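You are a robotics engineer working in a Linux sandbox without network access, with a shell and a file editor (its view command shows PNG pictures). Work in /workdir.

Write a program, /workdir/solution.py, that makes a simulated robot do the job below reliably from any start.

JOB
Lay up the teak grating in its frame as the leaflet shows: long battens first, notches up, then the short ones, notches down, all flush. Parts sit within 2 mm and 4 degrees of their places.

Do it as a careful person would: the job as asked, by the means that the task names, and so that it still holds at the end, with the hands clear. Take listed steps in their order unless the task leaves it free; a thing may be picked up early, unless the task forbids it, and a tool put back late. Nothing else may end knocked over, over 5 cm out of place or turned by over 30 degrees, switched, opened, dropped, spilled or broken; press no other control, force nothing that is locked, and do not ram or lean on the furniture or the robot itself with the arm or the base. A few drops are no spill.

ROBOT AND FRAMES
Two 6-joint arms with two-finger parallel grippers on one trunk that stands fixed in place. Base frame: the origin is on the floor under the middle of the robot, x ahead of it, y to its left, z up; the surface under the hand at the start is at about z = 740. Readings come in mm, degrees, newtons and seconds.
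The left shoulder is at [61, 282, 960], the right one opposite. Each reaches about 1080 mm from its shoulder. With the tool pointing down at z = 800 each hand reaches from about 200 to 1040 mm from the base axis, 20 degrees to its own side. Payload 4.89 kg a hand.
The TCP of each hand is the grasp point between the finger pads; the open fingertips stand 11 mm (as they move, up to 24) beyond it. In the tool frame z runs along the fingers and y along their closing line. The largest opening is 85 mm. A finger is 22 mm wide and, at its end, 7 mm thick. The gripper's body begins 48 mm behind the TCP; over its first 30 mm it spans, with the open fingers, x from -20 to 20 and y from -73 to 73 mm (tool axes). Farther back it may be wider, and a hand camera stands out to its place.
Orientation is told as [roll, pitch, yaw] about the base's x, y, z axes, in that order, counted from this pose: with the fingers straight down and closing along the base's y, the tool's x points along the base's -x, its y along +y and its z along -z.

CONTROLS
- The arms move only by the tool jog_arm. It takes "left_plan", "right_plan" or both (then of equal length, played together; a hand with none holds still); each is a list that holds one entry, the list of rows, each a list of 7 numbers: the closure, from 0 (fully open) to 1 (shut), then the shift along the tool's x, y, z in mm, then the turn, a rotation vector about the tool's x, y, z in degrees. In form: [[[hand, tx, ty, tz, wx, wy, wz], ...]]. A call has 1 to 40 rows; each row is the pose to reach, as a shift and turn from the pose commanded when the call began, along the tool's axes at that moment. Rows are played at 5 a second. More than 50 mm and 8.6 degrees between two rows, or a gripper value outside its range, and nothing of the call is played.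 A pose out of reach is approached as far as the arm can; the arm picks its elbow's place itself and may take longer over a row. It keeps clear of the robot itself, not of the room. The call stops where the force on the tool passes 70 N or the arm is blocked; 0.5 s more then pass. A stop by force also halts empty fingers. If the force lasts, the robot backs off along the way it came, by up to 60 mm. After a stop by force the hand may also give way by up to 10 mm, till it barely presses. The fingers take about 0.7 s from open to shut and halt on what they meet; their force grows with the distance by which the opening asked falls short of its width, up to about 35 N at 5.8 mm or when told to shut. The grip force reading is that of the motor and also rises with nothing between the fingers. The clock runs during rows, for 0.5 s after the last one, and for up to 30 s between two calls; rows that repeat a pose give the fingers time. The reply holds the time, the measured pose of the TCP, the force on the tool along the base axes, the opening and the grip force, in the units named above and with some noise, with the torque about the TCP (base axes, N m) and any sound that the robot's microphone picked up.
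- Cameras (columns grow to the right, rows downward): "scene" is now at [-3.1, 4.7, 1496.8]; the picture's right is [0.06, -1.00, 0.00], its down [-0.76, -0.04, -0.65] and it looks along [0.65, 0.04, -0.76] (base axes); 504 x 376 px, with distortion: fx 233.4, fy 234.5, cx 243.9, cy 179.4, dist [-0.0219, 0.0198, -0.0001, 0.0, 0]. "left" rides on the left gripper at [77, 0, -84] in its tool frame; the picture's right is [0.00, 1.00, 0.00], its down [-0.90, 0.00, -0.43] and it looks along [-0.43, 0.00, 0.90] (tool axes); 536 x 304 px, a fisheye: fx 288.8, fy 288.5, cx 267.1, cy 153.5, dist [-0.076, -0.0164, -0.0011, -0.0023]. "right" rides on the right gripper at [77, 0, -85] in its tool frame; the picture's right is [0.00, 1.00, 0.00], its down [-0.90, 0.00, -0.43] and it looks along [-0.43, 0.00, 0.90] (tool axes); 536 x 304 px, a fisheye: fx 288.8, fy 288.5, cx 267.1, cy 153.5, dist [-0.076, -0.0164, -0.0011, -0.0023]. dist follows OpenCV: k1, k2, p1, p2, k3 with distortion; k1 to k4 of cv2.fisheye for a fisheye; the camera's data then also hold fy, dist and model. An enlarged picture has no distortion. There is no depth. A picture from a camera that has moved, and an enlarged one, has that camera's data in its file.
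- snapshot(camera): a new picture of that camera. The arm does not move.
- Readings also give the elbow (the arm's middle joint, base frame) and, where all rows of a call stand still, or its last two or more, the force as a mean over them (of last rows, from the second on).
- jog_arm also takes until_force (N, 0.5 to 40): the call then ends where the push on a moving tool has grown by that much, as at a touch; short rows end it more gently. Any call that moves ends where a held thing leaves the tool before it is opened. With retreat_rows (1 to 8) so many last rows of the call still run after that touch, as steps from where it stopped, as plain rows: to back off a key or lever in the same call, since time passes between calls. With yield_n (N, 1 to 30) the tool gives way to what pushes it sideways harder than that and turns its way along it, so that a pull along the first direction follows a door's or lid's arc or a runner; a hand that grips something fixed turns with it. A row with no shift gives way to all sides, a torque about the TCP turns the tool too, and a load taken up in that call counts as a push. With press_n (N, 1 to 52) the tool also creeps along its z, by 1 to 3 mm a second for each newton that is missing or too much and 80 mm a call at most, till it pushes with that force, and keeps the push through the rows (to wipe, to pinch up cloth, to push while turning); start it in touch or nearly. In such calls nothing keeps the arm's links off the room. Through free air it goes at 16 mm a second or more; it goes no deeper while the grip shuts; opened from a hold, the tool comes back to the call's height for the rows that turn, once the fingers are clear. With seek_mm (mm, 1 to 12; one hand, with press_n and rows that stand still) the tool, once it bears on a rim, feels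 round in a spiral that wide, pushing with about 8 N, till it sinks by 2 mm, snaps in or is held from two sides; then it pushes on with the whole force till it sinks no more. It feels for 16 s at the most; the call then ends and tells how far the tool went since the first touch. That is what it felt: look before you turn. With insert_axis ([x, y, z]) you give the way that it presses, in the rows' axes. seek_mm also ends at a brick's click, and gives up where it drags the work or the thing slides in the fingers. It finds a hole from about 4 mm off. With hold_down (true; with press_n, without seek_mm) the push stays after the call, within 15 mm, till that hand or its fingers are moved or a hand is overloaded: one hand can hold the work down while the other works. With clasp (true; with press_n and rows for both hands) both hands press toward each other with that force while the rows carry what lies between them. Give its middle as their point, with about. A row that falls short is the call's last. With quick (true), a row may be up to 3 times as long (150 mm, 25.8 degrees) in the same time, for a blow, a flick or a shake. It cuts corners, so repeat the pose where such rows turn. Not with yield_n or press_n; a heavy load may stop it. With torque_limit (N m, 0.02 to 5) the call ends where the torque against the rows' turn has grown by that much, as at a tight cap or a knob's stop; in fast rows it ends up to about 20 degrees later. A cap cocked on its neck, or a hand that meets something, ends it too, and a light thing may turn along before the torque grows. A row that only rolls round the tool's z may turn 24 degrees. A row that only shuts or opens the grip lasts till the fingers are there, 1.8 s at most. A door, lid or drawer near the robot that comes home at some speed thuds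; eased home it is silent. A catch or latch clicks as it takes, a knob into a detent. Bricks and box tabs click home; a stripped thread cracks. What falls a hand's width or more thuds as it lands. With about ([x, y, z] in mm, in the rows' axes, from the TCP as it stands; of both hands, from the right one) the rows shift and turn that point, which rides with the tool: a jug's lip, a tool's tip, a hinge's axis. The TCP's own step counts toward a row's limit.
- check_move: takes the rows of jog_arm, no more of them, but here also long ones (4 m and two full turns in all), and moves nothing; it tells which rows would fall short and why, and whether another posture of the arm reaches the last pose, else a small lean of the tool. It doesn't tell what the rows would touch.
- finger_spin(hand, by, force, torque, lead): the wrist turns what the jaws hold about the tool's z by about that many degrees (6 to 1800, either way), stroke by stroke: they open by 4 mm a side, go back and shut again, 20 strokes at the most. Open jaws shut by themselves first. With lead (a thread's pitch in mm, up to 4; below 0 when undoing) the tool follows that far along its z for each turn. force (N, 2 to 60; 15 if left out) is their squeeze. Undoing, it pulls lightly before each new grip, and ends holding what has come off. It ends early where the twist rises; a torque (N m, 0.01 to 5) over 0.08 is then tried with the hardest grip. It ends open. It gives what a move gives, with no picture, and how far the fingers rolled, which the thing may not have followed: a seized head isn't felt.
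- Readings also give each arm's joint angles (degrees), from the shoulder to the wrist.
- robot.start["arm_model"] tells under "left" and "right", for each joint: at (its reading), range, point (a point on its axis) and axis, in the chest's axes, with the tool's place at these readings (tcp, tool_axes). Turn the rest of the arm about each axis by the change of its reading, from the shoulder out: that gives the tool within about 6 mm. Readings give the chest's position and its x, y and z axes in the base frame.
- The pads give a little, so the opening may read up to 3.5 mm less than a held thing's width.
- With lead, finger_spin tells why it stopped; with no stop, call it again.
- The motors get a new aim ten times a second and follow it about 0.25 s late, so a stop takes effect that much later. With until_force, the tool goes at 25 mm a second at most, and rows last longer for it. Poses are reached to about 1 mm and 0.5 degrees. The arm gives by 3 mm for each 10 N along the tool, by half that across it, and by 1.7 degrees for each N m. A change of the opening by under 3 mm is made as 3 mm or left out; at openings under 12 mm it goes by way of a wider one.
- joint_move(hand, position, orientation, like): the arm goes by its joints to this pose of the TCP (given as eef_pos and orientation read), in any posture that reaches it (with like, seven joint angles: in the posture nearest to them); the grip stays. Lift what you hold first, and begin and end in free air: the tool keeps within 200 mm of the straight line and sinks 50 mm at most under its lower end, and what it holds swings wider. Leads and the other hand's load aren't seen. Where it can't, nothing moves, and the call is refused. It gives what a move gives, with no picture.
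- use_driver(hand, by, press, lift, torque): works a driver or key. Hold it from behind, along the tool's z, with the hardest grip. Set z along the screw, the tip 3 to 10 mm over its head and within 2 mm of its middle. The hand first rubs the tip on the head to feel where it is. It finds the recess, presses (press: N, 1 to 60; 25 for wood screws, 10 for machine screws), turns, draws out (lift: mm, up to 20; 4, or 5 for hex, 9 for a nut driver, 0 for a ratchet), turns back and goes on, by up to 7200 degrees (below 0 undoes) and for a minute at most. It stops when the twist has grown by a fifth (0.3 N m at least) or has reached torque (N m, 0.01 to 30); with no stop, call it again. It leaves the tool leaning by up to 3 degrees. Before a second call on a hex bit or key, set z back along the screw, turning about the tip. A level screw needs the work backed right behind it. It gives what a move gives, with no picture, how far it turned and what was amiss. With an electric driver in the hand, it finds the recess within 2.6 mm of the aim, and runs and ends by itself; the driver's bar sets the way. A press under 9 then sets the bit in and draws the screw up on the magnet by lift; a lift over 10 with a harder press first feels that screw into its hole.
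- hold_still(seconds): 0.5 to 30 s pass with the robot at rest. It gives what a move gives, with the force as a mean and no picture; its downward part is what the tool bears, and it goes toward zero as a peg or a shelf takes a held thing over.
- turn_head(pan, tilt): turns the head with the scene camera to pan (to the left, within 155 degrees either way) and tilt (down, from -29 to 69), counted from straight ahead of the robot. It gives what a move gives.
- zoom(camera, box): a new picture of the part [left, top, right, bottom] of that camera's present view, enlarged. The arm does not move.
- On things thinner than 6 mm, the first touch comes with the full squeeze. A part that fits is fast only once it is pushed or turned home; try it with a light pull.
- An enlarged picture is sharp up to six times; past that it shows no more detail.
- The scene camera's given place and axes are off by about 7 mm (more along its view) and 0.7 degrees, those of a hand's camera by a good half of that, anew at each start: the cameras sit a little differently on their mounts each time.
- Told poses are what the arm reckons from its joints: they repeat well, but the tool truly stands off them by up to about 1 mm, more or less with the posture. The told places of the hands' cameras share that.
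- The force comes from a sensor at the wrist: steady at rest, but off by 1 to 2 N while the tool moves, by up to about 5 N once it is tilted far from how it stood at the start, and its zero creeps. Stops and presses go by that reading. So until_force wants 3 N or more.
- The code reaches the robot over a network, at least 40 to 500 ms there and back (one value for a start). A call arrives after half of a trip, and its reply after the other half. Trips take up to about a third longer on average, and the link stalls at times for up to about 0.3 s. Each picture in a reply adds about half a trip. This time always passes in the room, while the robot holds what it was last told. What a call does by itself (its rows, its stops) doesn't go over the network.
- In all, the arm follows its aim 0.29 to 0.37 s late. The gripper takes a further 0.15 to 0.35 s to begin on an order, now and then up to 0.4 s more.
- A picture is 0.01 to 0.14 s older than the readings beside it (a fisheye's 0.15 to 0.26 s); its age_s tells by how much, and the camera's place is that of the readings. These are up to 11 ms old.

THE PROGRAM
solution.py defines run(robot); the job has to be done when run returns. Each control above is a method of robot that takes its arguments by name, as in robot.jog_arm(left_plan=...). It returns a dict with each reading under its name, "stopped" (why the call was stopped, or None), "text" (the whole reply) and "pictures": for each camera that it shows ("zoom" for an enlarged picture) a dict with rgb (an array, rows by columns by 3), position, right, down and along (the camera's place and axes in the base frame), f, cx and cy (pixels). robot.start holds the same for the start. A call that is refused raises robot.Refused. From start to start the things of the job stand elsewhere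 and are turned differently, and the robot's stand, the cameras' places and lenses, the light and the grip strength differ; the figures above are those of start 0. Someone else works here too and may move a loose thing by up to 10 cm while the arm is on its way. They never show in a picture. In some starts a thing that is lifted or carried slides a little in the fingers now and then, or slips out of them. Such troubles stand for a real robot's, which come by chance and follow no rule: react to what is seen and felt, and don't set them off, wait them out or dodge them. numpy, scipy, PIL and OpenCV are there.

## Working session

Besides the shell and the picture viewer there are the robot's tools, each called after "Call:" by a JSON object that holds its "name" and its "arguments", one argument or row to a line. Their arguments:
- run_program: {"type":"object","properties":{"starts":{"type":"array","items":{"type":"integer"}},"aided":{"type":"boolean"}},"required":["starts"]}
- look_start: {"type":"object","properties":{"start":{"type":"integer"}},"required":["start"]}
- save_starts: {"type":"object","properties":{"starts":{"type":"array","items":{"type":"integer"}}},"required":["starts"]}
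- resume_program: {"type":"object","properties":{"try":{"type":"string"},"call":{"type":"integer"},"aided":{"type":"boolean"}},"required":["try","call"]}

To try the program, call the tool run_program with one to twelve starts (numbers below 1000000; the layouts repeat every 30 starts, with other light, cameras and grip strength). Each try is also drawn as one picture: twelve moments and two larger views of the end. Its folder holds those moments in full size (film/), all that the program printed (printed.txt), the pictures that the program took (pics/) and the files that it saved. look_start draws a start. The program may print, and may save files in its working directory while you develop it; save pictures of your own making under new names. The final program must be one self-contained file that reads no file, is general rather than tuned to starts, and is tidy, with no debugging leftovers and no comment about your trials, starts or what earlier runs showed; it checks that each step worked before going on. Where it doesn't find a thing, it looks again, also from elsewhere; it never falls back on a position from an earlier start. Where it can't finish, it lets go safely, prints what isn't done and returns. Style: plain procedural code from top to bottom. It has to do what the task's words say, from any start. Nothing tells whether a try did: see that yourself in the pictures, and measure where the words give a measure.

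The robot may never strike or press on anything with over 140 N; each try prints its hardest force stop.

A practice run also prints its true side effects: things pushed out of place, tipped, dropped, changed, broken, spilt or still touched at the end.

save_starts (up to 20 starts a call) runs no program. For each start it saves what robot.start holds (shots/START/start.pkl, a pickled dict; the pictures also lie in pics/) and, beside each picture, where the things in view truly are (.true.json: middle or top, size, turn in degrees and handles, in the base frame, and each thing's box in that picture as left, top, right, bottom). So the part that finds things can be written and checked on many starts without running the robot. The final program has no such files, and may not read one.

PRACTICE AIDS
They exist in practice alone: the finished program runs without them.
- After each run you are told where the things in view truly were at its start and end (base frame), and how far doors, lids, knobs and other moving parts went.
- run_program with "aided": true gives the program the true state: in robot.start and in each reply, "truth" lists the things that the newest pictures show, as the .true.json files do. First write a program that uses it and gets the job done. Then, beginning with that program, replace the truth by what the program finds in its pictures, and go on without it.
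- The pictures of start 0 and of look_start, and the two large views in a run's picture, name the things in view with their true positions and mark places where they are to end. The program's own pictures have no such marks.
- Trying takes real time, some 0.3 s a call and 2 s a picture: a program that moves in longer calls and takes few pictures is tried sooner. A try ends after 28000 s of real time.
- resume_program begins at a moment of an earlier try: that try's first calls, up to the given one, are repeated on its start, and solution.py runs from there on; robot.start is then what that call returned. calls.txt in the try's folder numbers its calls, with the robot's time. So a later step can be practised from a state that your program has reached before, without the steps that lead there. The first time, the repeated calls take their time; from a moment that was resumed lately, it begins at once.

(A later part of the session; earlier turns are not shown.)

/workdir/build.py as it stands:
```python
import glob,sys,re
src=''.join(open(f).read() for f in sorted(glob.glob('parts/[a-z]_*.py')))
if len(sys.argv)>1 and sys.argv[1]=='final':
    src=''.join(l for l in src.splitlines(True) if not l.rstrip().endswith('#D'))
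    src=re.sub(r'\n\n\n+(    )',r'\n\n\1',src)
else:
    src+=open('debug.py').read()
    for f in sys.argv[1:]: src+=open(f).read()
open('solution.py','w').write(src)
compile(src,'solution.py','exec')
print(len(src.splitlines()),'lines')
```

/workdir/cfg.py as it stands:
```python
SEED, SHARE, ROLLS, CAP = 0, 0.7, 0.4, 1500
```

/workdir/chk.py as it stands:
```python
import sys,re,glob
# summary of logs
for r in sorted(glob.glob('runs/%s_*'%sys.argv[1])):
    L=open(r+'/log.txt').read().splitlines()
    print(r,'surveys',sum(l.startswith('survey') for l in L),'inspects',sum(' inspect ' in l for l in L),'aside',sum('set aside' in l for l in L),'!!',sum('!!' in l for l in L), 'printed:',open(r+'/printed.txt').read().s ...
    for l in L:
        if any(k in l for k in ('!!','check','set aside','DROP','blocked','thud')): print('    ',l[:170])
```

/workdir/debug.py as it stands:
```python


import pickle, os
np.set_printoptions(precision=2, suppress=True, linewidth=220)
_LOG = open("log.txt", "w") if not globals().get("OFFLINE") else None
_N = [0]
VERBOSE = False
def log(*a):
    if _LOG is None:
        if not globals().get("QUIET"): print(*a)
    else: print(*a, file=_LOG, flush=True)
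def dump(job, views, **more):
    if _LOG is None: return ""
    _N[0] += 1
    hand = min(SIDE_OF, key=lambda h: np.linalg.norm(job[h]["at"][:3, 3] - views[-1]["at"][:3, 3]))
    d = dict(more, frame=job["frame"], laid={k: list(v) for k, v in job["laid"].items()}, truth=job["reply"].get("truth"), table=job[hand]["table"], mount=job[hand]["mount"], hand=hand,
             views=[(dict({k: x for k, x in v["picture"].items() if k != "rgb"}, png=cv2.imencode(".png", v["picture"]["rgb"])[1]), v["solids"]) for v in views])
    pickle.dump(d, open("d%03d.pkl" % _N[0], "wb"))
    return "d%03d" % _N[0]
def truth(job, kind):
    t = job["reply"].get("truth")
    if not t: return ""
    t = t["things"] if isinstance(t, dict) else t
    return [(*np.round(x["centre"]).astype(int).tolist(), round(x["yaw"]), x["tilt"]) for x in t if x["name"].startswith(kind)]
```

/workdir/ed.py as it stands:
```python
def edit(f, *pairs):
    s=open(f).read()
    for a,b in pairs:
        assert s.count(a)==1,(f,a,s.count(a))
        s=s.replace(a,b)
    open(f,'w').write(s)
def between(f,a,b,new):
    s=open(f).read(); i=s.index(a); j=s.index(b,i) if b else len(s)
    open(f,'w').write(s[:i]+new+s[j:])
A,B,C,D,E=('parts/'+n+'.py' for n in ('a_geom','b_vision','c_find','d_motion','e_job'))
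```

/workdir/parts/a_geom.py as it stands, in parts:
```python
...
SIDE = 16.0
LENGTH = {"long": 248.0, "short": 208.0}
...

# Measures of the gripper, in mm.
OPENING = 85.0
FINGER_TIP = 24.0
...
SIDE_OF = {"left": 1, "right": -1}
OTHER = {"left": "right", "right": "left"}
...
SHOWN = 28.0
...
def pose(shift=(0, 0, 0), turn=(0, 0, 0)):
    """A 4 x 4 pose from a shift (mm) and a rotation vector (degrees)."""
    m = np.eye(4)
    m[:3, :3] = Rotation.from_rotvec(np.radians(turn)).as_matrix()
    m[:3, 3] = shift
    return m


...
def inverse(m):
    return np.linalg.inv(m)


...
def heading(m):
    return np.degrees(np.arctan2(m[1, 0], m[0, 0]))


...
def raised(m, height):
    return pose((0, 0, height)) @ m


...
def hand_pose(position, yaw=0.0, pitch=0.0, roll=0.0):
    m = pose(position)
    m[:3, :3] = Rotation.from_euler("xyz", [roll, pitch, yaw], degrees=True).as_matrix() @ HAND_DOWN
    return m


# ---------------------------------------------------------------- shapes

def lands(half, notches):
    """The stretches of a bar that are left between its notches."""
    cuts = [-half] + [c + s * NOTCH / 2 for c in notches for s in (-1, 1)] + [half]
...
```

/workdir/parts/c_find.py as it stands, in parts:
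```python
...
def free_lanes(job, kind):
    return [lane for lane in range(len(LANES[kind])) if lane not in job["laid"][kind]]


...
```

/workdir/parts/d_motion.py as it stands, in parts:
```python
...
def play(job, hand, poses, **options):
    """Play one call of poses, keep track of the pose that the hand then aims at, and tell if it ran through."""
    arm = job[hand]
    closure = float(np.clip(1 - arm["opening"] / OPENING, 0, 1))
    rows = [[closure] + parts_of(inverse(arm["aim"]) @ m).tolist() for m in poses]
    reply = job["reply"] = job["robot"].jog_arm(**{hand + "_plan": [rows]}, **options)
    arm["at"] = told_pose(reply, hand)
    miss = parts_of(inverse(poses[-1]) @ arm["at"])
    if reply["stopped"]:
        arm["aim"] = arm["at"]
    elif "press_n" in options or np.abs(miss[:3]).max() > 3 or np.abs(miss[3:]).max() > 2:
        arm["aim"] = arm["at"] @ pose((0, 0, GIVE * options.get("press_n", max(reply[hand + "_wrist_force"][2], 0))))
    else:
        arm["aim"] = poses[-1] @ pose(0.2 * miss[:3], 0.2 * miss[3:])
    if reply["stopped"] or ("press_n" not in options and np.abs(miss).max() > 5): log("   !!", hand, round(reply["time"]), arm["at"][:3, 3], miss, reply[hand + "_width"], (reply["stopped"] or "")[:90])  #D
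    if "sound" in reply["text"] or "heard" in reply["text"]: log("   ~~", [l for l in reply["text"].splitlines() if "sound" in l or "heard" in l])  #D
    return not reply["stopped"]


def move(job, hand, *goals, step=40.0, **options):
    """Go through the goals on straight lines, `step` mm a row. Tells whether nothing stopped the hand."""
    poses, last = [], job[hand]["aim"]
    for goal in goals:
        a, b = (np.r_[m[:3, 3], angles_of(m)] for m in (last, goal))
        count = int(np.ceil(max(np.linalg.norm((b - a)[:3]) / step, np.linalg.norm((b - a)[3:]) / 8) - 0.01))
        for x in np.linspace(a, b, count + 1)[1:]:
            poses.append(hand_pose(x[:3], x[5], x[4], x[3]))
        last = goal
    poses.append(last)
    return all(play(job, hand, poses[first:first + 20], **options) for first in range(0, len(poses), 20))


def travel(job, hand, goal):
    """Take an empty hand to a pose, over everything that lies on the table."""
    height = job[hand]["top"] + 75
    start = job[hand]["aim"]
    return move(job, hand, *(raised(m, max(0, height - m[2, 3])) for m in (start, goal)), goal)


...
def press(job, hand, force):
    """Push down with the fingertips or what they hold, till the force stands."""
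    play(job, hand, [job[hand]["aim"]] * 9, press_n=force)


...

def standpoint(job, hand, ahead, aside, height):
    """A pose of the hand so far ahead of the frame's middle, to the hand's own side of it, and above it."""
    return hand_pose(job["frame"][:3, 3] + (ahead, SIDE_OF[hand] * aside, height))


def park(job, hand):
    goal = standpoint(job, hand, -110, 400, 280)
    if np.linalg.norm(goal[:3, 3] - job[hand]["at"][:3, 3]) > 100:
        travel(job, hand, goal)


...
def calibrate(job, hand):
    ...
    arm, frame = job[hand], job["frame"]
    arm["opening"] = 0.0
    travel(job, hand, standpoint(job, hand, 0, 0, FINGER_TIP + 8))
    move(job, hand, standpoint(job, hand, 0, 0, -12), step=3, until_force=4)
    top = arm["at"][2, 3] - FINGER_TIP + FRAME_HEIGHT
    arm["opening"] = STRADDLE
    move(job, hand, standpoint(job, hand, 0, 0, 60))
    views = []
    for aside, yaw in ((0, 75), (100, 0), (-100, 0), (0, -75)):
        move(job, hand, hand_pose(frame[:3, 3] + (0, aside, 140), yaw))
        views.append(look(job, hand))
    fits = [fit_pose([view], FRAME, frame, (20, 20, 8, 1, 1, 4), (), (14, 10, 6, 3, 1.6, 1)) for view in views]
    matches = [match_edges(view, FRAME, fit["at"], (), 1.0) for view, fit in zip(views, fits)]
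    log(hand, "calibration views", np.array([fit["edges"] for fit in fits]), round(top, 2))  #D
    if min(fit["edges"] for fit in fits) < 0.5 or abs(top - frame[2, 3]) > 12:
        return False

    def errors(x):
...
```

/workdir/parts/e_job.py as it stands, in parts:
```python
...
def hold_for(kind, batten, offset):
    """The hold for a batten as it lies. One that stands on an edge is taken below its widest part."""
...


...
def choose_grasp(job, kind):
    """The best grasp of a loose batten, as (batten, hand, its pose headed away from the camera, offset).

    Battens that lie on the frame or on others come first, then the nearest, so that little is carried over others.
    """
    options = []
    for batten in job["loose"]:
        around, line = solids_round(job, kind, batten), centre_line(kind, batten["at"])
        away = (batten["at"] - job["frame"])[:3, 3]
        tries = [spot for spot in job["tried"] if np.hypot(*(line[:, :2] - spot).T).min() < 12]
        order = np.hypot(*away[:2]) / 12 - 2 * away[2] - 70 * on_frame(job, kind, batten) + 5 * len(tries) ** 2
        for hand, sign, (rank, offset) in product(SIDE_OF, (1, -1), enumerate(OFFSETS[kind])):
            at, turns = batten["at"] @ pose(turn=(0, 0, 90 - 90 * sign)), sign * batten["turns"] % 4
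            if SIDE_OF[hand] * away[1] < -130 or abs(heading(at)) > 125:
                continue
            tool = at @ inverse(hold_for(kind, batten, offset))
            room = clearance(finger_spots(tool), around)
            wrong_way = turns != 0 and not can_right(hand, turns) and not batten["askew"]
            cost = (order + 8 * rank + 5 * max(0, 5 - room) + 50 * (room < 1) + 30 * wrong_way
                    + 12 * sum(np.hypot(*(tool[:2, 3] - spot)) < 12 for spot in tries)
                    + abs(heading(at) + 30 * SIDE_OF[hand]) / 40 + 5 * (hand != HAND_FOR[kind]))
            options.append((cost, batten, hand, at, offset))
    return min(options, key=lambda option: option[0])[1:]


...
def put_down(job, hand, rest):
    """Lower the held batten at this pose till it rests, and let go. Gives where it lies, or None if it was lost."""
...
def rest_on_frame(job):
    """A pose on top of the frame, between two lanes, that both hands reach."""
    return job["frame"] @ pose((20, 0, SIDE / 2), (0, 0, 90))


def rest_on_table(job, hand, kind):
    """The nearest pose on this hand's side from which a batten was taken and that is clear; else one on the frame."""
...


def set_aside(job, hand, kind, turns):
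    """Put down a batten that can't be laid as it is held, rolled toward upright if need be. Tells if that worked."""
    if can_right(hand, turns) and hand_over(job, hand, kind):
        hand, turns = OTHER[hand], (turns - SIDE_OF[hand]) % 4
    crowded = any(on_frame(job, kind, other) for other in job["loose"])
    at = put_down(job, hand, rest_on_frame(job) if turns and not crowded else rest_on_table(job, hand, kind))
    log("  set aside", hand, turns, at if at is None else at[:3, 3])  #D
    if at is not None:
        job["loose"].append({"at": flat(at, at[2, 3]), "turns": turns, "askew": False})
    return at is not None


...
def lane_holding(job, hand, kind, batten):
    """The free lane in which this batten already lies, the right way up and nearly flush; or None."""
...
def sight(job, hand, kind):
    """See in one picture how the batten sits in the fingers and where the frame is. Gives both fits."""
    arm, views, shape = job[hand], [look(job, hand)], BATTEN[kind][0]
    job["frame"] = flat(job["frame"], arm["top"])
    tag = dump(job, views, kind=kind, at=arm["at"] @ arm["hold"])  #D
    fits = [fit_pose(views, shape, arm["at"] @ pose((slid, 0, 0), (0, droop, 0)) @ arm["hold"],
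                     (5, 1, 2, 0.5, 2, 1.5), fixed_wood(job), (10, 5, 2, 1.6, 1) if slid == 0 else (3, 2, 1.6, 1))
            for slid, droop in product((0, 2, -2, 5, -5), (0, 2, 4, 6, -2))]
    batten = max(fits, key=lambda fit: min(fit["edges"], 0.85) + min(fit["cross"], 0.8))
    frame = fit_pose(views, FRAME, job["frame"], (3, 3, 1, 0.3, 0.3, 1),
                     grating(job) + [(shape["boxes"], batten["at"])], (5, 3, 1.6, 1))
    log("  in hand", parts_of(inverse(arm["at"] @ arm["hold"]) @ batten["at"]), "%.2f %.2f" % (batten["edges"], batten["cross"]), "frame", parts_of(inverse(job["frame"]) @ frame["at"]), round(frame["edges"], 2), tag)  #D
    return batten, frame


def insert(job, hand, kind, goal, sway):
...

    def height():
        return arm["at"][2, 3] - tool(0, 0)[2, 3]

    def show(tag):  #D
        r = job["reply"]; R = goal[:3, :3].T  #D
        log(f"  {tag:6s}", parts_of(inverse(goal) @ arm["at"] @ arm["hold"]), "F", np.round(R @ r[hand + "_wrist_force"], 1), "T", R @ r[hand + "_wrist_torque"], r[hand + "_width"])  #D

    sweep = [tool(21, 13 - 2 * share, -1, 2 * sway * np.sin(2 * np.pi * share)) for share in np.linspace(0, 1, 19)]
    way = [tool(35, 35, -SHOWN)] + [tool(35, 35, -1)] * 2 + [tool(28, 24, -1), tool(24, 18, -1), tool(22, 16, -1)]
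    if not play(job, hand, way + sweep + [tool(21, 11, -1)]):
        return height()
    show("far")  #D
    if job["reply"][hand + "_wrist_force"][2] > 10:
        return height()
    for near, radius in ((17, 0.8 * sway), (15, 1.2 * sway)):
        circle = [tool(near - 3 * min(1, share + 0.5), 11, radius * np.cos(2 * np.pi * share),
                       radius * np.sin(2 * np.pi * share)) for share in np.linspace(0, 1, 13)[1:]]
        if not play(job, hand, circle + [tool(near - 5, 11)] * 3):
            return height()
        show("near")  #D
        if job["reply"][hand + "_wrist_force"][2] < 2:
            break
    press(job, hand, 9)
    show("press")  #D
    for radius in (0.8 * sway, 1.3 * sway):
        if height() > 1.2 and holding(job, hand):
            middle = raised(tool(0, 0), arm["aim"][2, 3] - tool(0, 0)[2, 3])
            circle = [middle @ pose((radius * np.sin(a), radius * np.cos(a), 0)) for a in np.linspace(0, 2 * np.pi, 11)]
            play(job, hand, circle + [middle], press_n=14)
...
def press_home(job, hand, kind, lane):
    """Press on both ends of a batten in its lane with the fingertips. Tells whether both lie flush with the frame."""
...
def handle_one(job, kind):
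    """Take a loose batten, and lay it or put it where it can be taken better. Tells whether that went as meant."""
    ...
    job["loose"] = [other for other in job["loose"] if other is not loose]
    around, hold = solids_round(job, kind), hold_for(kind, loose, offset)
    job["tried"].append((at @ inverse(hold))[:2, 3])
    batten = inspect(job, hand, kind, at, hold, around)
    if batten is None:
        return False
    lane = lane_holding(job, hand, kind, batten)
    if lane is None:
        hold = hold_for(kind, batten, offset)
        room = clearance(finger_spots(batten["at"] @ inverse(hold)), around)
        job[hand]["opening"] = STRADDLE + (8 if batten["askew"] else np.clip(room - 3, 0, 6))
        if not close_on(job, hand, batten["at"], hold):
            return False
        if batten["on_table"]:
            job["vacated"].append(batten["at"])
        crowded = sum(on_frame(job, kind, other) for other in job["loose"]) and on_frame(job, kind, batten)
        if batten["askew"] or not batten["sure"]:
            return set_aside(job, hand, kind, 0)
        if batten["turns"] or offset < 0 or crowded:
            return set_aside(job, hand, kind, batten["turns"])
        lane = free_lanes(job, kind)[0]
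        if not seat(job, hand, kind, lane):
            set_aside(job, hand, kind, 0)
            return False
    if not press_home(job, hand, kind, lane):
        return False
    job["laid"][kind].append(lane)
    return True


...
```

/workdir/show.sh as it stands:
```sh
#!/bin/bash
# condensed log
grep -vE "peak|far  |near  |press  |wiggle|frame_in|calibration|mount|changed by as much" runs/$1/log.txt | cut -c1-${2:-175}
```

```bash
cd /workdir && python - <<'EOF'
exec(open('ed.py').read())
edit(A,('''# Measures of the gripper, in mm.
''','''# Measures of the arms, in mm: the left shoulder's upright axis, the stretched arm, and the wrist out and down.
SHOULDER = np.array([60.0, 420.0, 960.0])
ARM = 817.0
WRIST = (100.0, 242.0)

# Measures of the gripper, in mm.
'''),
('''

# ---------------------------------------------------------------- shapes
''','''

def spare_reach(hand, at):
    """How many mm farther from its shoulder than this pose a hand that points down could go."""
    x, y, z = at[:3, 3] - SHOULDER * (1, SIDE_OF[hand], 1)
    return np.sqrt(ARM ** 2 - (z + WRIST[1]) ** 2) + WRIST[0] - np.hypot(x, y)


def within_reach(hand, at):
    """This pose, drawn toward the hand's shoulder as far as is needed to reach it easily."""
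    inward = (SHOULDER * (1, SIDE_OF[hand], 1) - at[:3, 3]) * (1, 1, 0)
    return pose(inward / np.linalg.norm(inward) * max(0, 15 - spare_reach(hand, at))) @ at


# ---------------------------------------------------------------- shapes
'''))
edit(D,('''def standpoint(job, hand, ahead, aside, height):''','''def standpoint(job, hand, ahead, aside, height, yaw=0.0):'''),
('''    return hand_pose(job["frame"][:3, 3] + (ahead, SIDE_OF[hand] * aside, height))''','''    return within_reach(hand, hand_pose(job["frame"][:3, 3] + (ahead, SIDE_OF[hand] * aside, height), yaw))'''),
('''        move(job, hand, hand_pose(frame[:3, 3] + (0, aside, 140), yaw))''','''        move(job, hand, standpoint(job, hand, 0, SIDE_OF[hand] * aside, 140, yaw))'''))
EOF
grep -n "^def \|^# ---" parts/d_motion.py parts/e_job.py | cut -c1-100
```

```text
parts/d_motion.py:3:# ---------------------------------------------------------------- moving and lo
parts/d_motion.py:5:def told_pose(reply, hand):
parts/d_motion.py:10:def angles_of(m):
parts/d_motion.py:14:def play(job, hand, poses, **options):
parts/d_motion.py:33:def move(job, hand, *goals, step=40.0, **options):
parts/d_motion.py:46:def travel(job, hand, goal):
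parts/d_motion.py:53:def grip(job, hand, opening):
parts/d_motion.py:58:def holding(job, hand):
parts/d_motion.py:62:def press(job, hand, force):
parts/d_motion.py:67:def look(job, hand):
parts/d_motion.py:75:def standpoint(job, hand, ahead, aside, height, yaw=0.0):
parts/d_motion.py:80:def park(job, hand):
parts/d_motion.py:86:# ---------------------------------------------------------------- finding the 
parts/d_motion.py:88:def spot_frame(job):
parts/d_motion.py:102:def find_frame(job, hand):
parts/d_motion.py:111:def calibrate(job, hand):
parts/d_motion.py:144:def overview(job, hand, shift=0):
parts/d_motion.py:156:def table_height(job, hand):
parts/d_motion.py:160:def survey(job, kind, shift=0):
parts/e_job.py:3:# ---------------------------------------------------------------- taking a batten
parts/e_job.py:5:def hold_at(offset, depth):
parts/e_job.py:10:def hold_for(kind, batten, offset):
parts/e_job.py:15:def finger_spots(tool):
parts/e_job.py:21:def on_frame(job, kind, batten):
parts/e_job.py:26:def can_right(hand, turns):
parts/e_job.py:31:def choose_grasp(job, kind):
parts/e_job.py:56:def inspect(job, hand, kind, at, hold, around):
parts/e_job.py:78:def close_on(job, hand, at, hold):
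parts/e_job.py:92:def let_go(job, hand, opening=STRADDLE):
parts/e_job.py:100:# ---------------------------------------------------------------- carrying a bat
parts/e_job.py:102:def bring(job, hand, goal):
parts/e_job.py:118:def hand_over(job, giver, kind):
parts/e_job.py:137:def put_down(job, hand, rest):
parts/e_job.py:147:def rest_on_frame(job):
parts/e_job.py:152:def rest_on_table(job, hand, kind):
parts/e_job.py:160:def set_aside(job, hand, kind, turns):
parts/e_job.py:172:# ---------------------------------------------------------------- laying a batte
parts/e_job.py:174:def seat_of(job, hand, kind, lane):
parts/e_job.py:179:def lane_holding(job, hand, kind, batten):
parts/e_job.py:189:def sight(job, hand, kind):
parts/e_job.py:204:def insert(job, hand, kind, goal, sway):
parts/e_job.py:245:def seat(job, hand, kind, lane):
parts/e_job.py:273:def press_home(job, hand, kind, lane):
parts/e_job.py:291:def handle_one(job, kind):
parts/e_job.py:324:def check_laid(job, kind):
parts/e_job.py:342:# ---------------------------------------------------------------- the job
parts/e_job.py:344:def prepare(job):
parts/e_job.py:355:def lay_all(job, kind):
parts/e_job.py:371:def lay_grating(job):
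parts/e_job.py:378:def clear_hands(job):
parts/e_job.py:386:def start_job(robot):
parts/e_job.py:399:def run(robot):
```

```bash
cd /workdir && python - <<'EOF'
exec(open('ed.py').read())
edit(D,('standpoint(job, hand, 0, SIDE_OF[hand] * aside, 140, yaw)','standpoint(job, hand, 0, aside, 140, yaw)'),
('''    for aside, yaw in ((0, 75), (100, 0), (-100, 0), (0, -75)):''','''    for aside, yaw in ((0, 75), (-100, 0), (100, 0), (0, -75)):'''))
s=open(E).read()
i=s.index('def seat_of('); j=s.index('def lane_holding(')
seat_of=s[i:j]; s=s[:i]+s[j:]
s=s.replace('def finger_spots(',seat_of+'''def lanes_in_reach(job, hand, kind, hold):
    """The free lanes in which this hand can lay a batten that it holds so."""
    return [lane for lane in free_lanes(job, kind) if spare_reach(hand, seat_of(job, hand, kind, lane) @ inverse(hold)) > 20]


def finger_spots(''')
open(E,'w').write(s)
edit(E,('''            tool = at @ inverse(hold_for(kind, batten, offset))
''','''            hold = hold_for(kind, batten, offset)
            tool = at @ inverse(hold)
'''),
('''                    + abs(heading(at) + 30''','''                    + 100 * (spare_reach(hand, tool) < 10) + 40 * (not lanes_in_reach(job, hand, kind, hold))
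                    + abs(heading(at) + 30'''),
('''    return job["frame"] @ pose((20, 0, SIDE / 2), (0, 0, 90))
''','''    rests = [job["frame"] @ pose((x, 0, SIDE / 2), (0, 0, 90)) for x in (20, -20, 60, -60)]
    return max(rests, key=lambda at: min(30, *(spare_reach(hand, at) for hand in SIDE_OF)))
'''),
('''    at = put_down(job, hand, rest_on_frame(job) if turns and not crowded else rest_on_table(job, hand, kind))
''','''    for_both = turns or not lanes_in_reach(job, hand, kind, job[hand]["hold"])
    at = put_down(job, hand, rest_on_frame(job) if for_both and not crowded else rest_on_table(job, hand, kind))
'''),
('''        if batten["turns"] or offset < 0 or crowded:
            return set_aside(job, hand, kind, batten["turns"])
        lane = free_lanes(job, kind)[0]
''','''        lane = min(lanes_in_reach(job, hand, kind, hold), default=None)
        if batten["turns"] or offset < 0 or crowded or lane is None:
            return set_aside(job, hand, kind, batten["turns"])
'''))
between(E,'def press_home(','def handle_one(','''def press_home(job, hand, kind, lane):
    """Press on both ends of a batten in its lane with the fingertips. Tells whether both lie flush with the frame."""
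    choices = [(presser, [seat_of(job, presser, kind, lane) @ hand_pose((x, 0, SIDE / 2 + FINGER_TIP)) for x in (end, -end)])
               for end in LENGTH[kind] / 2 - np.array([24, 64]) for presser in (hand, OTHER[hand])]
    hand, spots = max(choices, key=lambda choice: min(10, *(spare_reach(choice[0], spot) for spot in choice[1])))
    park(job, OTHER[hand])
    arm = job[hand]
    arm["opening"] = 0.0
    for force in (18, 30):
        heights = []
        for spot in spots:
            travel(job, hand, raised(spot, 19))
            press(job, hand, force)
            heights.append(arm["at"][2, 3] - spot[2, 3])
        move(job, hand, raised(arm["aim"], 50))
        log("  pressed", hand, np.array(heights), job["reply"][hand + "_width"])  #D
        if -2.5 < min(heights) and max(heights) < 1.3:
            return True
    return False


''')
edit(D,('''    if reply["stopped"] or ("press_n" not in options and np.abs(miss).max() > 5): log(''','''    if (reply["stopped"] and "as was asked" not in reply["stopped"]) or (not reply["stopped"] and "press_n" not in options and np.abs(miss).max() > 5): log('''))
EOF
python build.py
```

```text
1126 lines
```

Call:
{"name": "run_program", "arguments": {
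  "starts": [82,89,87,68,78,63]
}}

```text
start 82: the program ran to its end; ended at 586 s after 285 calls; force stops 0; side effects: none; picture: runs/018_start82/film.png
truly, at the start (base frame, mm): grating frame middle [705.0, 100.0, 754.0], turned -90.0 degrees; long batten middle [601.0, 411.0, 748.0], turned -99.0 degrees; long batten middle [674.0, 449.0, 748.0], turned -82.0 degrees; long batten middle [751.0, 426.0, 748.0], turned -93.0 degrees; long batten middle [817.0, 454.0, 748.0], turned -86.0 degrees; short batten middle [752.0, -105.0, 748.0], turned -172.0 degrees; short batten middle [680.0, -164.0, 748.0], turned 2.0 degrees; short batten middle [766.0, -213.0, 748.0], turned 6.0 degrees; short batten middle [708.0, -277.0, 748.0], turned 0.0 degrees; short batten middle [654.0, -399.0, 748.0], turned 128.0 degrees; leaflet middle [971.0, 400.0, 873.0], turned 90.0 degrees
truly, at the end (base frame, mm): grating frame middle [706.0, 99.0, 754.0], turned -90.0 degrees; long batten middle [645.0, 99.0, 757.0], turned -90.0 degrees; long batten middle [686.0, 99.0, 757.0], turned -90.0 degrees; long batten middle [765.0, 99.0, 757.0], turned -90.0 degrees; long batten middle [726.0, 99.0, 757.0], turned -90.0 degrees; short batten middle [706.0, 179.0, 757.0], turned -180.0 degrees; short batten middle [706.0, 139.0, 757.0], turned 0.0 degrees; short batten middle [705.0, 99.0, 757.0], turned 0.0 degrees; short batten middle [706.0, 59.0, 757.0], turned 0.0 degrees; short batten middle [706.0, 19.0, 757.0], turned 180.0 degrees

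start 89: the program ran to its end; ended at 506 s after 255 calls; force stops 0; side effects: none; picture: runs/018_start89/film.png
truly, at the start (base frame, mm): grating frame middle [657.0, 151.0, 754.0], turned -89.0 degrees; long batten middle [579.0, 456.0, 748.0], turned -94.0 degrees; long batten middle [644.0, 485.0, 748.0], turned -97.0 degrees; long batten middle [698.0, 512.0, 748.0], turned -88.0 degrees; long batten middle [754.0, 496.0, 748.0], turned -92.0 degrees; short batten middle [572.0, -42.0, 748.0], turned 1.0 degrees; short batten middle [632.0, -88.0, 748.0], turned 6.0 degrees; short batten middle [733.0, -141.0, 748.0], turned 0.0 degrees; short batten middle [655.0, -209.0, 748.0], turned -8.0 degrees; short batten middle [702.0, -358.0, 748.0], turned -18.0 degrees; leaflet middle [921.0, 450.0, 873.0], turned 90.0 degrees
truly, at the end (base frame, mm): grating frame middle [659.0, 151.0, 754.0], turned -88.0 degrees; long batten middle [599.0, 150.0, 757.0], turned -88.0 degrees; long batten middle [639.0, 151.0, 757.0], turned -88.0 degrees; long batten middle [679.0, 152.0, 757.0], turned -88.0 degrees; long batten middle [719.0, 153.0, 757.0], turned -88.0 degrees; short batten middle [657.0, 231.0, 757.0], turned 1.0 degrees; short batten middle [658.0, 191.0, 757.0], turned 2.0 degrees; short batten middle [659.0, 151.0, 757.0], turned 2.0 degrees; short batten middle [660.0, 111.0, 757.0], turned 2.0 degrees; short batten middle [661.0, 71.0, 757.0], turned 2.0 degrees

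start 87: the program ran to its end; ended at 521 s after 254 calls; force stops 0; side effects: none; picture: runs/018_start87/film.png
truly, at the start (base frame, mm): grating frame middle [649.0, 151.0, 754.0], turned -91.0 degrees; long batten middle [513.0, 449.0, 748.0], turned -89.0 degrees; long batten middle [626.0, 458.0, 748.0], turned -96.0 degrees; long batten middle [695.0, 464.0, 748.0], turned -89.0 degrees; long batten middle [773.0, 476.0, 748.0], turned -86.0 degrees; short batten middle [721.0, -55.0, 748.0], turned 5.0 degrees; short batten middle [711.0, -124.0, 748.0], turned -179.0 degrees; short batten middle [660.0, -169.0, 748.0], turned -174.0 degrees; short batten middle [672.0, -243.0, 748.0], turned -4.0 degrees; short batten middle [690.0, -348.0, 748.0], turned -14.0 degrees
truly, at the end (base frame, mm): grating frame middle [651.0, 151.0, 754.0], turned -91.0 degrees; long batten middle [671.0, 151.0, 757.0], turned -91.0 degrees; long batten middle [591.0, 152.0, 757.0], turned -91.0 degrees; long batten middle [631.0, 151.0, 757.0], turned -91.0 degrees; long batten middle [711.0, 150.0, 757.0], turned -91.0 degrees; short batten middle [652.0, 231.0, 757.0], turned -1.0 degrees; short batten middle [651.0, 191.0, 757.0], turned 179.0 degrees; short batten middle [651.0, 151.0, 757.0], turned 179.0 degrees; short batten middle [650.0, 111.0, 757.0], turned -1.0 degrees; short batten middle [650.0, 71.0, 757.0], turned -1.0 degrees

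start 68: the program ran to its end; ended at 571 s after 271 calls; force stops 0; side effects: none; picture: runs/018_start68/film.png
truly, at the start (base frame, mm): grating frame middle [705.0, 50.0, 754.0], turned -90.0 degrees; long batten middle [564.0, 362.0, 748.0], turned -89.0 degrees; long batten middle [653.0, 405.0, 748.0], turned -92.0 degrees; long batten middle [711.0, 369.0, 748.0], turned -95.0 degrees; long batten middle [787.0, 356.0, 748.0], turned -90.0 degrees; short batten middle [660.0, -136.0, 748.0], turned 3.0 degrees; short batten middle [738.0, -200.0, 748.0], turned -6.0 degrees; short batten middle [741.0, -280.0, 748.0], turned -177.0 degrees; short batten middle [731.0, -327.0, 748.0], turned 6.0 degrees; short batten middle [789.0, -456.0, 748.0], turned -58.0 degrees
truly, at the end (base frame, mm): grating frame middle [706.0, 50.0, 754.0], turned -89.0 degrees; long batten middle [686.0, 50.0, 757.0], turned -89.0 degrees; long batten middle [766.0, 51.0, 757.0], turned -89.0 degrees; long batten middle [646.0, 50.0, 757.0], turned -89.0 degrees; long batten middle [726.0, 51.0, 757.0], turned -89.0 degrees; short batten middle [705.0, 130.0, 757.0], turned 1.0 degrees; short batten middle [705.0, 90.0, 757.0], turned 1.0 degrees; short batten middle [706.0, 50.0, 757.0], turned -179.0 degrees; short batten middle [706.0, 10.0, 757.0], turned 1.0 degrees; short batten middle [707.0, -29.0, 757.0], turned 1.0 degrees; leaflet middle [982.0, -279.0, 873.0], turned -92.0 degrees

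start 78: the program ran to its end; ended at 521 s after 253 calls; force stops 0; side effects: none; picture: runs/018_start78/film.png
truly, at the start (base frame, mm): grating frame middle [713.0, 49.0, 754.0], turned -90.0 degrees; long batten middle [592.0, 413.0, 748.0], turned -70.0 degrees; long batten middle [670.0, 401.0, 748.0], turned -92.0 degrees; long batten middle [757.0, 387.0, 748.0], turned -95.0 degrees; long batten middle [833.0, 360.0, 748.0], turned -97.0 degrees; short batten middle [658.0, -151.0, 748.0], turned 172.0 degrees; short batten middle [734.0, -208.0, 748.0], turned -174.0 degrees; short batten middle [724.0, -264.0, 748.0], turned -6.0 degrees; short batten middle [686.0, -326.0, 748.0], turned -11.0 degrees; short batten middle [697.0, -480.0, 748.0], turned -12.0 degrees; leaflet middle [971.0, 350.0, 873.0], turned 90.0 degrees; leaflet middle [965.0, -281.0, 873.0], turned -94.0 degrees
truly, at the end (base frame, mm): grating frame middle [714.0, 49.0, 754.0], turned -89.0 degrees; long batten middle [774.0, 49.0, 757.0], turned -89.0 degrees; long batten middle [734.0, 49.0, 757.0], turned -89.0 degrees; long batten middle [654.0, 48.0, 757.0], turned -89.0 degrees; long batten middle [694.0, 48.0, 757.0], turned -89.0 degrees; short batten middle [713.0, 128.0, 757.0], turned -179.0 degrees; short batten middle [714.0, 88.0, 757.0], turned -179.0 degrees; short batten middle [714.0, 49.0, 757.0], turned 1.0 degrees; short batten middle [715.0, 8.0, 757.0], turned 1.0 degrees; short batten middle [715.0, -31.0, 757.0], turned 0.0 degrees; leaflet middle [965.0, -281.0, 873.0], turned -94.0 degrees; leaflet middle [971.0, 350.0, 873.0], turned 90.0 degrees

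start 63: the program ran to its end; ended at 630 s after 315 calls; force stops 0; side effects: none; picture: runs/018_start63/film.png
truly, at the start (base frame, mm): grating frame middle [605.0, 150.0, 754.0], turned -90.0 degrees; long batten middle [482.0, 519.0, 748.0], turned -91.0 degrees; long batten middle [575.0, 515.0, 748.0], turned -104.0 degrees; long batten middle [655.0, 462.0, 748.0], turned -89.0 degrees; long batten middle [713.0, 507.0, 748.0], turned -88.0 degrees; short batten middle [534.0, -46.0, 748.0], turned -5.0 degrees; short batten middle [596.0, -122.0, 748.0], turned 4.0 degrees; short batten middle [656.0, -162.0, 748.0], turned 1.0 degrees; short batten middle [661.0, -229.0, 748.0], turned 10.0 degrees; short batten middle [557.0, -342.0, 748.0], turned 1.0 degrees; leaflet middle [885.0, -219.0, 873.0], turned -91.0 degrees; leaflet middle [871.0, 450.0, 873.0], turned 90.0 degrees
truly, at the end (base frame, mm): grating frame middle [606.0, 149.0, 754.0], turned -90.0 degrees; long batten middle [627.0, 149.0, 757.0], turned -90.0 degrees; long batten middle [587.0, 149.0, 757.0], turned -90.0 degrees; long batten middle [547.0, 149.0, 757.0], turned -90.0 degrees; long batten middle [667.0, 149.0, 757.0], turned -90.0 degrees; short batten middle [607.0, 229.0, 757.0], turned 0.0 degrees; short batten middle [606.0, 189.0, 757.0], turned 0.0 degrees; short batten middle [606.0, 149.0, 757.0], turned 0.0 degrees; short batten middle [606.0, 109.0, 757.0], turned 0.0 degrees; short batten middle [607.0, 69.0, 757.0], turned 0.0 degrees; leaflet middle [885.0, -219.0, 873.0], turned -91.0 degrees
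```

```bash
cd /workdir && python chk.py 018; for r in runs/018*; do echo $r $(grep -c "  far " $r/log.txt) $(grep -c wiggle $r/log.txt); done; grep -h pressed runs/018_start82/log.txt; ./show.sh 018_start63 | sed -n 1,200p | grep -vE "pressed|      fit" | cut -c1-140
```

```text
runs/018_start63 surveys 5 inspects 12 aside 3 !! 3 printed: 
        !! left 80 [584.8 341.2 812.1] [105.44  40.41  -0.3    0.     0.    -0.52] 0.0 stopped in row 7 (left hand): the held thing left the tool; the commanded pose is now th
       set aside left 0 None
        !! left 111 [609.7 406.1 812.4] [ 0.28 -0.08 -0.6   0.1   0.1  -0.04] 0.0 stopped in row 4 (left hand): the held thing left the tool; the commanded pose is now the 
       set aside left 0 None
     check long [1.01 1.   1.04 0.94] d014
        !! right 402 [542.  111.9 817.1] [ -3.81 -77.56   0.2    0.3    0.1   -0.93] 0.0 stopped in row 8 (right hand): the held thing left the tool; the commanded pose is now
       set aside right 0 None
     check short [1.18 1.27 1.27 1.26 1.26] d028
runs/018_start68 surveys 2 inspects 9 aside 0 !! 0 printed: 
     check long [0.92 1.02 0.97 1.01] d012
     check short [1.21 1.24 1.24 1.21 1.27] d024
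runs/018_start78 surveys 2 inspects 9 aside 0 !! 0 printed: 
     check long [0.97 0.96 0.97 1.03] d010
     check short [1.22 1.27 1.28 1.27 1.29] d022
runs/018_start82 surveys 4 inspects 11 aside 1 !! 1 printed: 
     check long [1.06 0.98 0.95 0.96] d012
        !! right 514 [ 629.6 -368.   819.1] [ 0.23 -0.54 -0.2   0.   -0.1   0.1 ] 0.0 stopped in row 4 (right hand): the held thing left the tool; the commanded pose is now th
       set aside right 0 None
     check short [1.21 1.28 1.27 1.22 1.25] d026
runs/018_start87 surveys 2 inspects 9 aside 0 !! 0 printed: 
     check long [0.99 0.99 1.07 0.98] d010
     check short [1.26 1.31 1.31 1.27 1.28] d022
runs/018_start89 surveys 2 inspects 9 aside 0 !! 0 printed: 
     check long [1.08 0.99 0.95 0.94] d010
     check short [1.22 1.31 1.31 1.27 1.27] d022
runs/018_start63 9 6
runs/018_start68 11 4
runs/018_start78 9 0
runs/018_start82 9 0
runs/018_start87 9 0
runs/018_start89 9 0
  pressed left [-0.1 -0.2] 0.0
  pressed left [-0.4 -0.1] 0.0
  pressed left [-0.2 -0.2] 0.0
  pressed left [-0.3 -0.3] 0.0
  pressed left [-0.3 -0.2] 0.0
  pressed left [-0.3 -0.3] 0.0
  pressed right [-0.5 -0.3] 0.0
  pressed right [-0.4 -0.5] 0.0
  pressed right [-0.3 -0.5] 0.0
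survey long left d001
   found 4 of 4 
long left 70 inspect [654.66 460.44 746.18] -88.7 offset 60 d002
   !! left 80 [584.8 341.2 812.1] [105.44  40.41  -0.3    0.     0.    -0.52] 0.0 stopped in row 7 (left hand): the held thing left the tool
  set aside left 0 None
survey long left d003
   found 4 of 4 
long left 104 inspect [611.19 345.31 763.03] -88.6 offset 60 d004
   !! left 111 [609.7 406.1 812.4] [ 0.28 -0.08 -0.6   0.1   0.1  -0.04] 0.0 stopped in row 4 (left hand): the held thing left the tool; the
  set aside left 0 None
survey long left d005
   found 4 of 4 
long left 135 inspect [610.06 347.45 761.77] -87.7 offset 100 d006
  in hand [ 0.3  -0.48 -0.77 -0.07  0.   -0.06] 1.00 1.00 frame [ 0.01  0.58  0.3  -0.05 -0.12  0.15] 0.97 d007
long left 180 inspect [575.24 514.1  745.41] -104.3 offset 60 d008
  in hand [-0.24 -0.29 -0.28  0.03  0.01 -0.12] 1.00 1.00 frame [-0.4   0.53  0.08 -0.07 -0.05 -0.15] 0.91 d009
long left 227 inspect [481.58 518.56 745.32] -91.5 offset 60 d010
  in hand [ 0.3  -0.39 -3.42 -0.03  2.47 -0.26] 0.94 0.84 frame [ 0.12  0.34  0.19 -0.34 -0.07 -0.08] 0.92 d011
long left 275 inspect [714.27 506.74 744.18] -87.7 offset 60 d012
  in hand [-0.13 -0.22 -0.02  0.03 -0.14 -0.04] 0.96 0.89 frame [ 0.3  -0.48 -0.28 -0.06  0.05  0.09] 0.92 d013
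check long [1.01 1.   1.04 0.94] d014
survey short right d015
   found 5 of 5 
short right 343 inspect [534.12 -47.32 747.94] -5.5 offset 40 d016
  in hand [-0.55 -0.35  0.37  0.01  0.62 -0.23] 0.95 1.00 frame [-0.65 -0.23 -0.27 -0.11 -0.02  0.09] 0.9 d017
short right 392 inspect [ 595.16 -123.36  747.89] 3.5 offset 40 d018
   !! right 402 [542.  111.9 817.1] [ -3.81 -77.56   0.2    0.3    0.1   -0.93] 0.0 stopped in row 8 (right hand): the held thing left the t
  set aside right 0 None
survey short right d019
   found 4 of 4 
short right 424 inspect [586.44  31.48 773.14] -1.9 offset 40 d020
  in hand [-0.68 -0.2   0.86  0.    1.09 -0.17] 0.95 1.00 frame [-0.69 -0.08 -0.24 -0.05  0.12 -0.  ] 0.93 d021
short right 473 inspect [ 654.79 -163.23  748.5 ] 0.5 offset 40 d022
  in hand [ 0.72 -0.19  0.67  0.01  1.02 -0.3 ] 0.90 1.00 frame [ 0.09  0.16 -0.58 -0.12  0.2  -0.01] 0.9 d023
short right 526 inspect [ 660.88 -230.87  746.97] 10.2 offset 40 d024
  in hand [ 1.53 -0.29  0.28  0.01  0.41 -0.19] 0.97 1.00 frame [ 0.29  0.28 -0.23 -0.08  0.12  0.06] 0.9 d025
short right 574 inspect [ 556.32 -344.06  746.71] 0.6 offset 40 d026
  in hand [ 0.07 -0.13  0.31  0.    0.47 -0.19] 0.92 1.00 frame [-0.19 -0.01 -0.66 -0.1   0.34  0.04] 0.87 d027
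check short [1.18 1.27 1.27 1.26 1.26] d028
```

```bash
cd /workdir && grep -B6 -A6 wiggle runs/018_start68/log.txt | cut -c1-150; grep -B4 -A1 wiggle runs/018_start63/log.txt | cut -c1-150
```

```text
long left 116 inspect [564.18 361.64 748.85] -88.5 offset 60 d004
      fit [564.84 362.5  747.86] [  0.29   0.15 -88.61] turns 0 edges 0.91 cross 0.76
  in hand [ 1.27  0.17 -1.78 -0.01 -0.01 -0.39] 0.88 0.86 frame [ 0.26  0.47 -0.18  0.06  0.15  0.11] 0.93 d005
  far    [-1.03  0.25 16.99  0.12  1.95 -0.17] F [-0.4 -0.1  1.1] T [-0.1  -0.32 -0.11] 16.0
  near   [ 0.18  0.06 11.9  -0.37  0.15 -0.17] F [0.6 0.3 1.1] T [-0.05 -0.26 -0.03] 16.0
  press  [ 0.14  0.16  2.81 -0.37  0.05 -0.07] F [-1.1 -1.3  7.4] T [-0.04 -0.32  0.01] 16.0
  wiggle [ 0.2   0.14  2.7   0.13  0.15 -0.07] F [-1.4 -3.  14.3] T [-0.16 -0.22  0.05] 16.0
  wiggle [ 0.1   0.24  2.7   0.13  0.15 -0.07] F [-1.2 -2.7 14.2] T [-0.2  -0.05  0.05] 16.0
  in hand [ 0.23  0.81 -8.08 -0.    4.17  0.66] 0.72 0.57 frame [-0.12 -0.39 -0.01  0.05  0.08 -0.01] 0.94 d006
  far    [-1.53 -0.22 16.13  0.05  2.18  0.01] F [-1.5  0.4 -1.5] T [-0.08 -0.22 -0.01] 16.0
  near   [-0.35 -0.57 11.59 -0.06  0.48  0.01] F [-0.3  0.5 -0.7] T [-0.05 -0.05 -0.02] 16.0
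  press  [ 1.2  -0.13 -2.77  0.05  1.08  0.11] F [ 0.6 -1.2  5. ] T [0.04 0.16 0.08] 16.0
  pressed left [-0.1 -0.2] 0.0
long left 186 inspect [787.25 355.83 747.56] -89.8 offset 60 d007
      fit [787.61 355.27 747.48] [  0.71   0.3  -89.86] turns 0 edges 0.93 cross 0.86
  in hand [ 0.09  0.24 -0.93 -0.01  0.6  -0.45] 0.94 1.00 frame [-0.76 -0.04  0.14 -0.09  0.06  0.01] 0.91 d008
  far    [-0.19 -0.08 17.01 -0.03  1.74 -0.03] F [-0.9  0.2  1.1] T [-0.08 -0.28 -0.05] 16.0
  near   [ 0.09 -0.03 11.68  0.08  0.14 -0.03] F [-0.6  0.3  1.2] T [-0.04 -0.43 -0.02] 16.0
  press  [ 0.3   0.27  3.58  0.08  0.14 -0.13] F [-2.1 -1.7  8.9] T [-0.11 -0.37 -0.04] 16.0
  wiggle [0.29 0.62 3.59 0.18 0.14 0.07] F [-2.  -2.6 13.4] T [-0.14 -0.09 -0.21] 16.0
  wiggle [ 0.3   0.51  3.48 -0.12  0.14 -0.03] F [ 0.1 -0.1 14.2] T [-0.14 -0.14 -0.02] 16.0
  in hand [-0.47  0.26  4.44  0.   -3.61  0.18] 0.94 0.93 frame [-0.22  0.15 -0.03 -0.33  0.05  0.14] 0.94 d009
  far    [-1.6  -0.83 15.61  0.1   2.24 -0.17] F [-0.5 -0.7 -0.5] T [-0.1  -0.07 -0.23] 16.0
  near   [ 0.06 -0.23 11.35  0.    0.34  0.13] F [-0.4  1.1 -0.2] T [-0.25 -0.02 -0.06] 16.0
  press  [-0.93 -0.33 -0.15  0.1   0.34  0.22] F [-1.4 -1.3  7. ] T [-0.11 -0.08  0.03] 16.0
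  pressed left [-0.3 -0.4] 0.0
long left 257 inspect [652.79 404.19 748.32] -91.8 offset 60 d010
  in hand [-0.55 -0.35  0.37  0.01  0.62 -0.23] 0.95 1.00 frame [-0.65 -0.23 -0.27 -0.11 -0.02  0.09] 0.9 d017
  far    [-1.16  0.33 15.74  0.12  2.61  0.  ] F [ 0.4 -0.1  0.1] T [-0.01  0.07 -0.01] 16.0
  near   [ 0.12 -0.06 11.5   0.12  0.61  0.  ] F [-0.2  0.2 -0.6] T [-0.03  0.06  0.01] 16.0
  press  [ 0.15 -0.13  7.9   0.12  0.31 -0.1 ] F [-2.4 -1.6  7.7] T [-0.1  -0.03 -0.02] 16.0
  wiggle [-0.19  0.26  0.38 -0.37  0.21 -0.1 ] F [-2.2 -2.5 13.1] T [-0.1   0.11 -0.01] 16.0
  pressed right [-0.2 -0.2] 0.0
--
  in hand [-0.68 -0.2   0.86  0.    1.09 -0.17] 0.95 1.00 frame [-0.69 -0.08 -0.24 -0.05  0.12 -0.  ] 0.93 d021
  far    [-1.4   0.05 16.03  0.08  2.64 -0.04] F [ 0.4  0.2 -0.2] T [-0.04  0.08  0.01] 16.0
  near   [ 0.39  0.05 11.57  0.08  0.54 -0.03] F [-0.2  0.2 -0.4] T [-0.02  0.11  0.04] 16.0
  press  [ 0.27  0.17  8.4   0.08  0.34 -0.13] F [-2.  -1.8  8.2] T [-0.11  0.12 -0.01] 16.0
  wiggle [ 0.08  0.39  0.05  0.09 -0.16  0.07] F [-2.7 -3.6 14. ] T [-0.11  0.24 -0.04] 16.0
  pressed right [-0.2 -0.2] 0.0
--
  in hand [ 0.72 -0.19  0.67  0.01  1.02 -0.3 ] 0.90 1.00 frame [ 0.09  0.16 -0.58 -0.12  0.2  -0.01] 0.9 d023
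  far    [-0.42 -0.45 15.68  0.19  2.7   0.13] F [ 0.9  0.6 -0.5] T [-0.06  0.04 -0.  ] 16.0
  near   [ 0.02  0.14 11.73  0.01  0.5  -0.16] F [-0.4  0.9 -0.7] T [-0.    0.12 -0.  ] 16.0
  press  [ 0.04  0.11  2.09  0.01  0.   -0.16] F [-2.3 -0.9  8.9] T [-0.11 -0.08  0.  ] 16.0
  wiggle [ 0.02  0.22  1.78  0.11  0.3  -0.06] F [-2.8 -1.6 13.2] T [-0.17  0.11 -0.19] 16.0
  wiggle [0.06 0.29 1.85 0.11 0.2  0.04] F [-2.5 -2.3 13.5] T [-0.15  0.1  -0.13] 16.0
  pressed right [-0.2 -0.2] 0.0
--
  in hand [ 0.07 -0.13  0.31  0.    0.47 -0.19] 0.92 1.00 frame [-0.19 -0.01 -0.66 -0.1   0.34  0.04] 0.87 d027
  far    [-0.95 -0.35 15.56 -0.05  2.67 -0.07] F [ 0.8  0.5 -1. ] T [-0.07  0.13  0.01] 16.0
  near   [ 0.25  0.1  10.79  0.06  0.17 -0.15] F [-0.2  0.7  0.3] T [-0.08  0.11  0.02] 16.0
  press  [-0.02 -0.06  1.15  0.06  0.37 -0.16] F [-0.9 -0.5  6.8] T [-0.1   0.21  0.01] 16.0
  wiggle [ 0.06  0.04  1.29  0.06  0.17 -0.15] F [-2.7 -1.9 12.5] T [-0.1   0.04 -0.01] 16.0
  wiggle [ 0.11  0.13  1.51 -0.24 -0.43  0.15] F [-3.3  1.2 13.4] T [-0.09  0.31 -0.11] 16.0
  pressed right [-0.3 -0.3] 0.0
```

```bash
cd /workdir && python - <<'EOF'
exec(open('ed.py').read())
between(E,'    sweep = [tool(21, 13','    for near, radius in','''    def leverage():
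        return goal[:3, 1] @ job["reply"][hand + "_wrist_torque"]

    def load():
        return job["reply"][hand + "_wrist_force"][2]

    unloaded = leverage()
    way = [tool(35, 35, -SHOWN)] + [tool(35, 35, -2)] * 2 + [tool(28, 24, -2), tool(24, 18, -2), tool(22, 16, -2)]
    for far, width in ((13, 2.0 * sway), (11, 3.5 * sway)):
        way += [tool(21, far - 2 * share, -2, width * np.sin(2 * np.pi * share)) for share in np.linspace(0, 1, far + 7)]
        if not play(job, hand, way + [tool(21, far - 2, -0.5)] * 2) or load() > 10:
            return height()
        show("far %.2f" % (leverage() - unloaded))  #D
        if leverage() > unloaded - 0.17:
            break
        way = []
''')
edit(E,('''        if job["reply"][hand + "_wrist_force"][2] < 2:''','''        if load() < 2:'''),
('np.linspace(0, 1, far + 7)','np.linspace(0, 1, int(9 * width) + 1)'),
('(0, 2, 4, 6, -2))]','(0, 2, -2, 4, -4, 6))]'))
EOF
sed -n '/^def insert/,/^def seat(/p' parts/e_job.py
```

```text
def insert(job, hand, kind, goal, sway):
    """Feel the far end into its pocket, then the near end, and push the batten down. Gives its height over its seat."""
    arm = job[hand]

    def tool(near, far, along=0.0, across=0.0):
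        tilt = np.degrees((near - far) / LENGTH[kind])
        return goal @ pose((along, across, (near + far) / 2), (0, tilt, 0)) @ inverse(arm["hold"])

    def height():
        return arm["at"][2, 3] - tool(0, 0)[2, 3]

    def show(tag):  #D
        r = job["reply"]; R = goal[:3, :3].T  #D
        log(f"  {tag:6s}", parts_of(inverse(goal) @ arm["at"] @ arm["hold"]), "F", np.round(R @ r[hand + "_wrist_force"], 1), "T", R @ r[hand + "_wrist_torque"], r[hand + "_width"])  #D

    def leverage():
        return goal[:3, 1] @ job["reply"][hand + "_wrist_torque"]

    def load():
        return job["reply"][hand + "_wrist_force"][2]

    unloaded = leverage()
    way = [tool(35, 35, -SHOWN)] + [tool(35, 35, -2)] * 2 + [tool(28, 24, -2), tool(24, 18, -2), tool(22, 16, -2)]
    for far, width in ((13, 2.0 * sway), (11, 3.5 * sway)):
        way += [tool(21, far - 2 * share, -2, width * np.sin(2 * np.pi * share)) for share in np.linspace(0, 1, int(9 * width) + 1)]
        if not play(job, hand, way + [tool(21, far - 2, -0.5)] * 2) or load() > 10:
            return height()
        show("far %.2f" % (leverage() - unloaded))  #D
        if leverage() > unloaded - 0.17:
            break
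        way = []
    for near, radius in ((17, 0.8 * sway), (15, 1.2 * sway)):
        circle = [tool(near - 3 * min(1, share + 0.5), 11, radius * np.cos(2 * np.pi * share),
                       radius * np.sin(2 * np.pi * share)) for share in np.linspace(0, 1, 13)[1:]]
        if not play(job, hand, circle + [tool(near - 5, 11)] * 3):
            return height()
        show("near")  #D
        if load() < 2:
            break
    press(job, hand, 9)
    show("press")  #D
    for radius in (0.8 * sway, 1.3 * sway):
        if height() > 1.2 and holding(job, hand):
            middle = raised(tool(0, 0), arm["aim"][2, 3] - tool(0, 0)[2, 3])
            circle = [middle @ pose((radius * np.sin(a), radius * np.cos(a), 0)) for a in np.linspace(0, 2 * np.pi, 11)]
            play(job, hand, circle + [middle], press_n=14)
            show("wiggle")  #D
    return height()


def seat(job, hand, kind, lane):
```

```bash
cd /workdir && python - <<'EOF'
exec(open('ed.py').read())
between(E,'    unloaded = leverage()','    for near, radius in','''    if not move(job, hand, tool(35, 35, -SHOWN), tool(35, 35, -2), tool(28, 26, -2)):
        return height()
    unloaded = leverage()
    for far, width, rows in ((13, 2.0 * sway, 19), (11, 3.5 * sway, 31)):
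        sweep = [tool(21, far - 2 * share, -2, width * np.sin(2 * np.pi * share)) for share in np.linspace(0, 1, rows)]
        way_down = [tool(24, 20, -2), tool(22, 16, -2)] if far == 13 else []
        if not play(job, hand, way_down + sweep + [tool(21, far - 2, -0.5)] * 2) or load() > 10:
            return height()
        show("far %.2f" % (leverage() - unloaded))  #D
        if leverage() > unloaded - 0.17:
            break
''')
edit(E,('''    if not move(job, hand, tool(35, 35, -SHOWN), tool(35, 35, -2), tool(28, 26, -2)):''','''    if not move(job, hand, tool(35, 35, -SHOWN), tool(35, 35, -2), tool(28, 26, -2), tool(24, 21, -2)):'''),
('''        way_down = [tool(24, 20, -2), tool(22, 16, -2)] if far == 13 else []
        if not play(job, hand, way_down + sweep +''','''        if not play(job, hand, sweep[:1] + sweep +'''))
edit(D,('np.linalg.norm((b - a)[3:]) / 8)','np.linalg.norm((b - a)[3:]) / 7.5)'))
EOF
echo 'SEED, SHARE, ROLLS, CAP = 1, 0.6, 0.5, 2500' > cfg.py; python build.py drop.py cfg.py
```

```text
1169 lines
```

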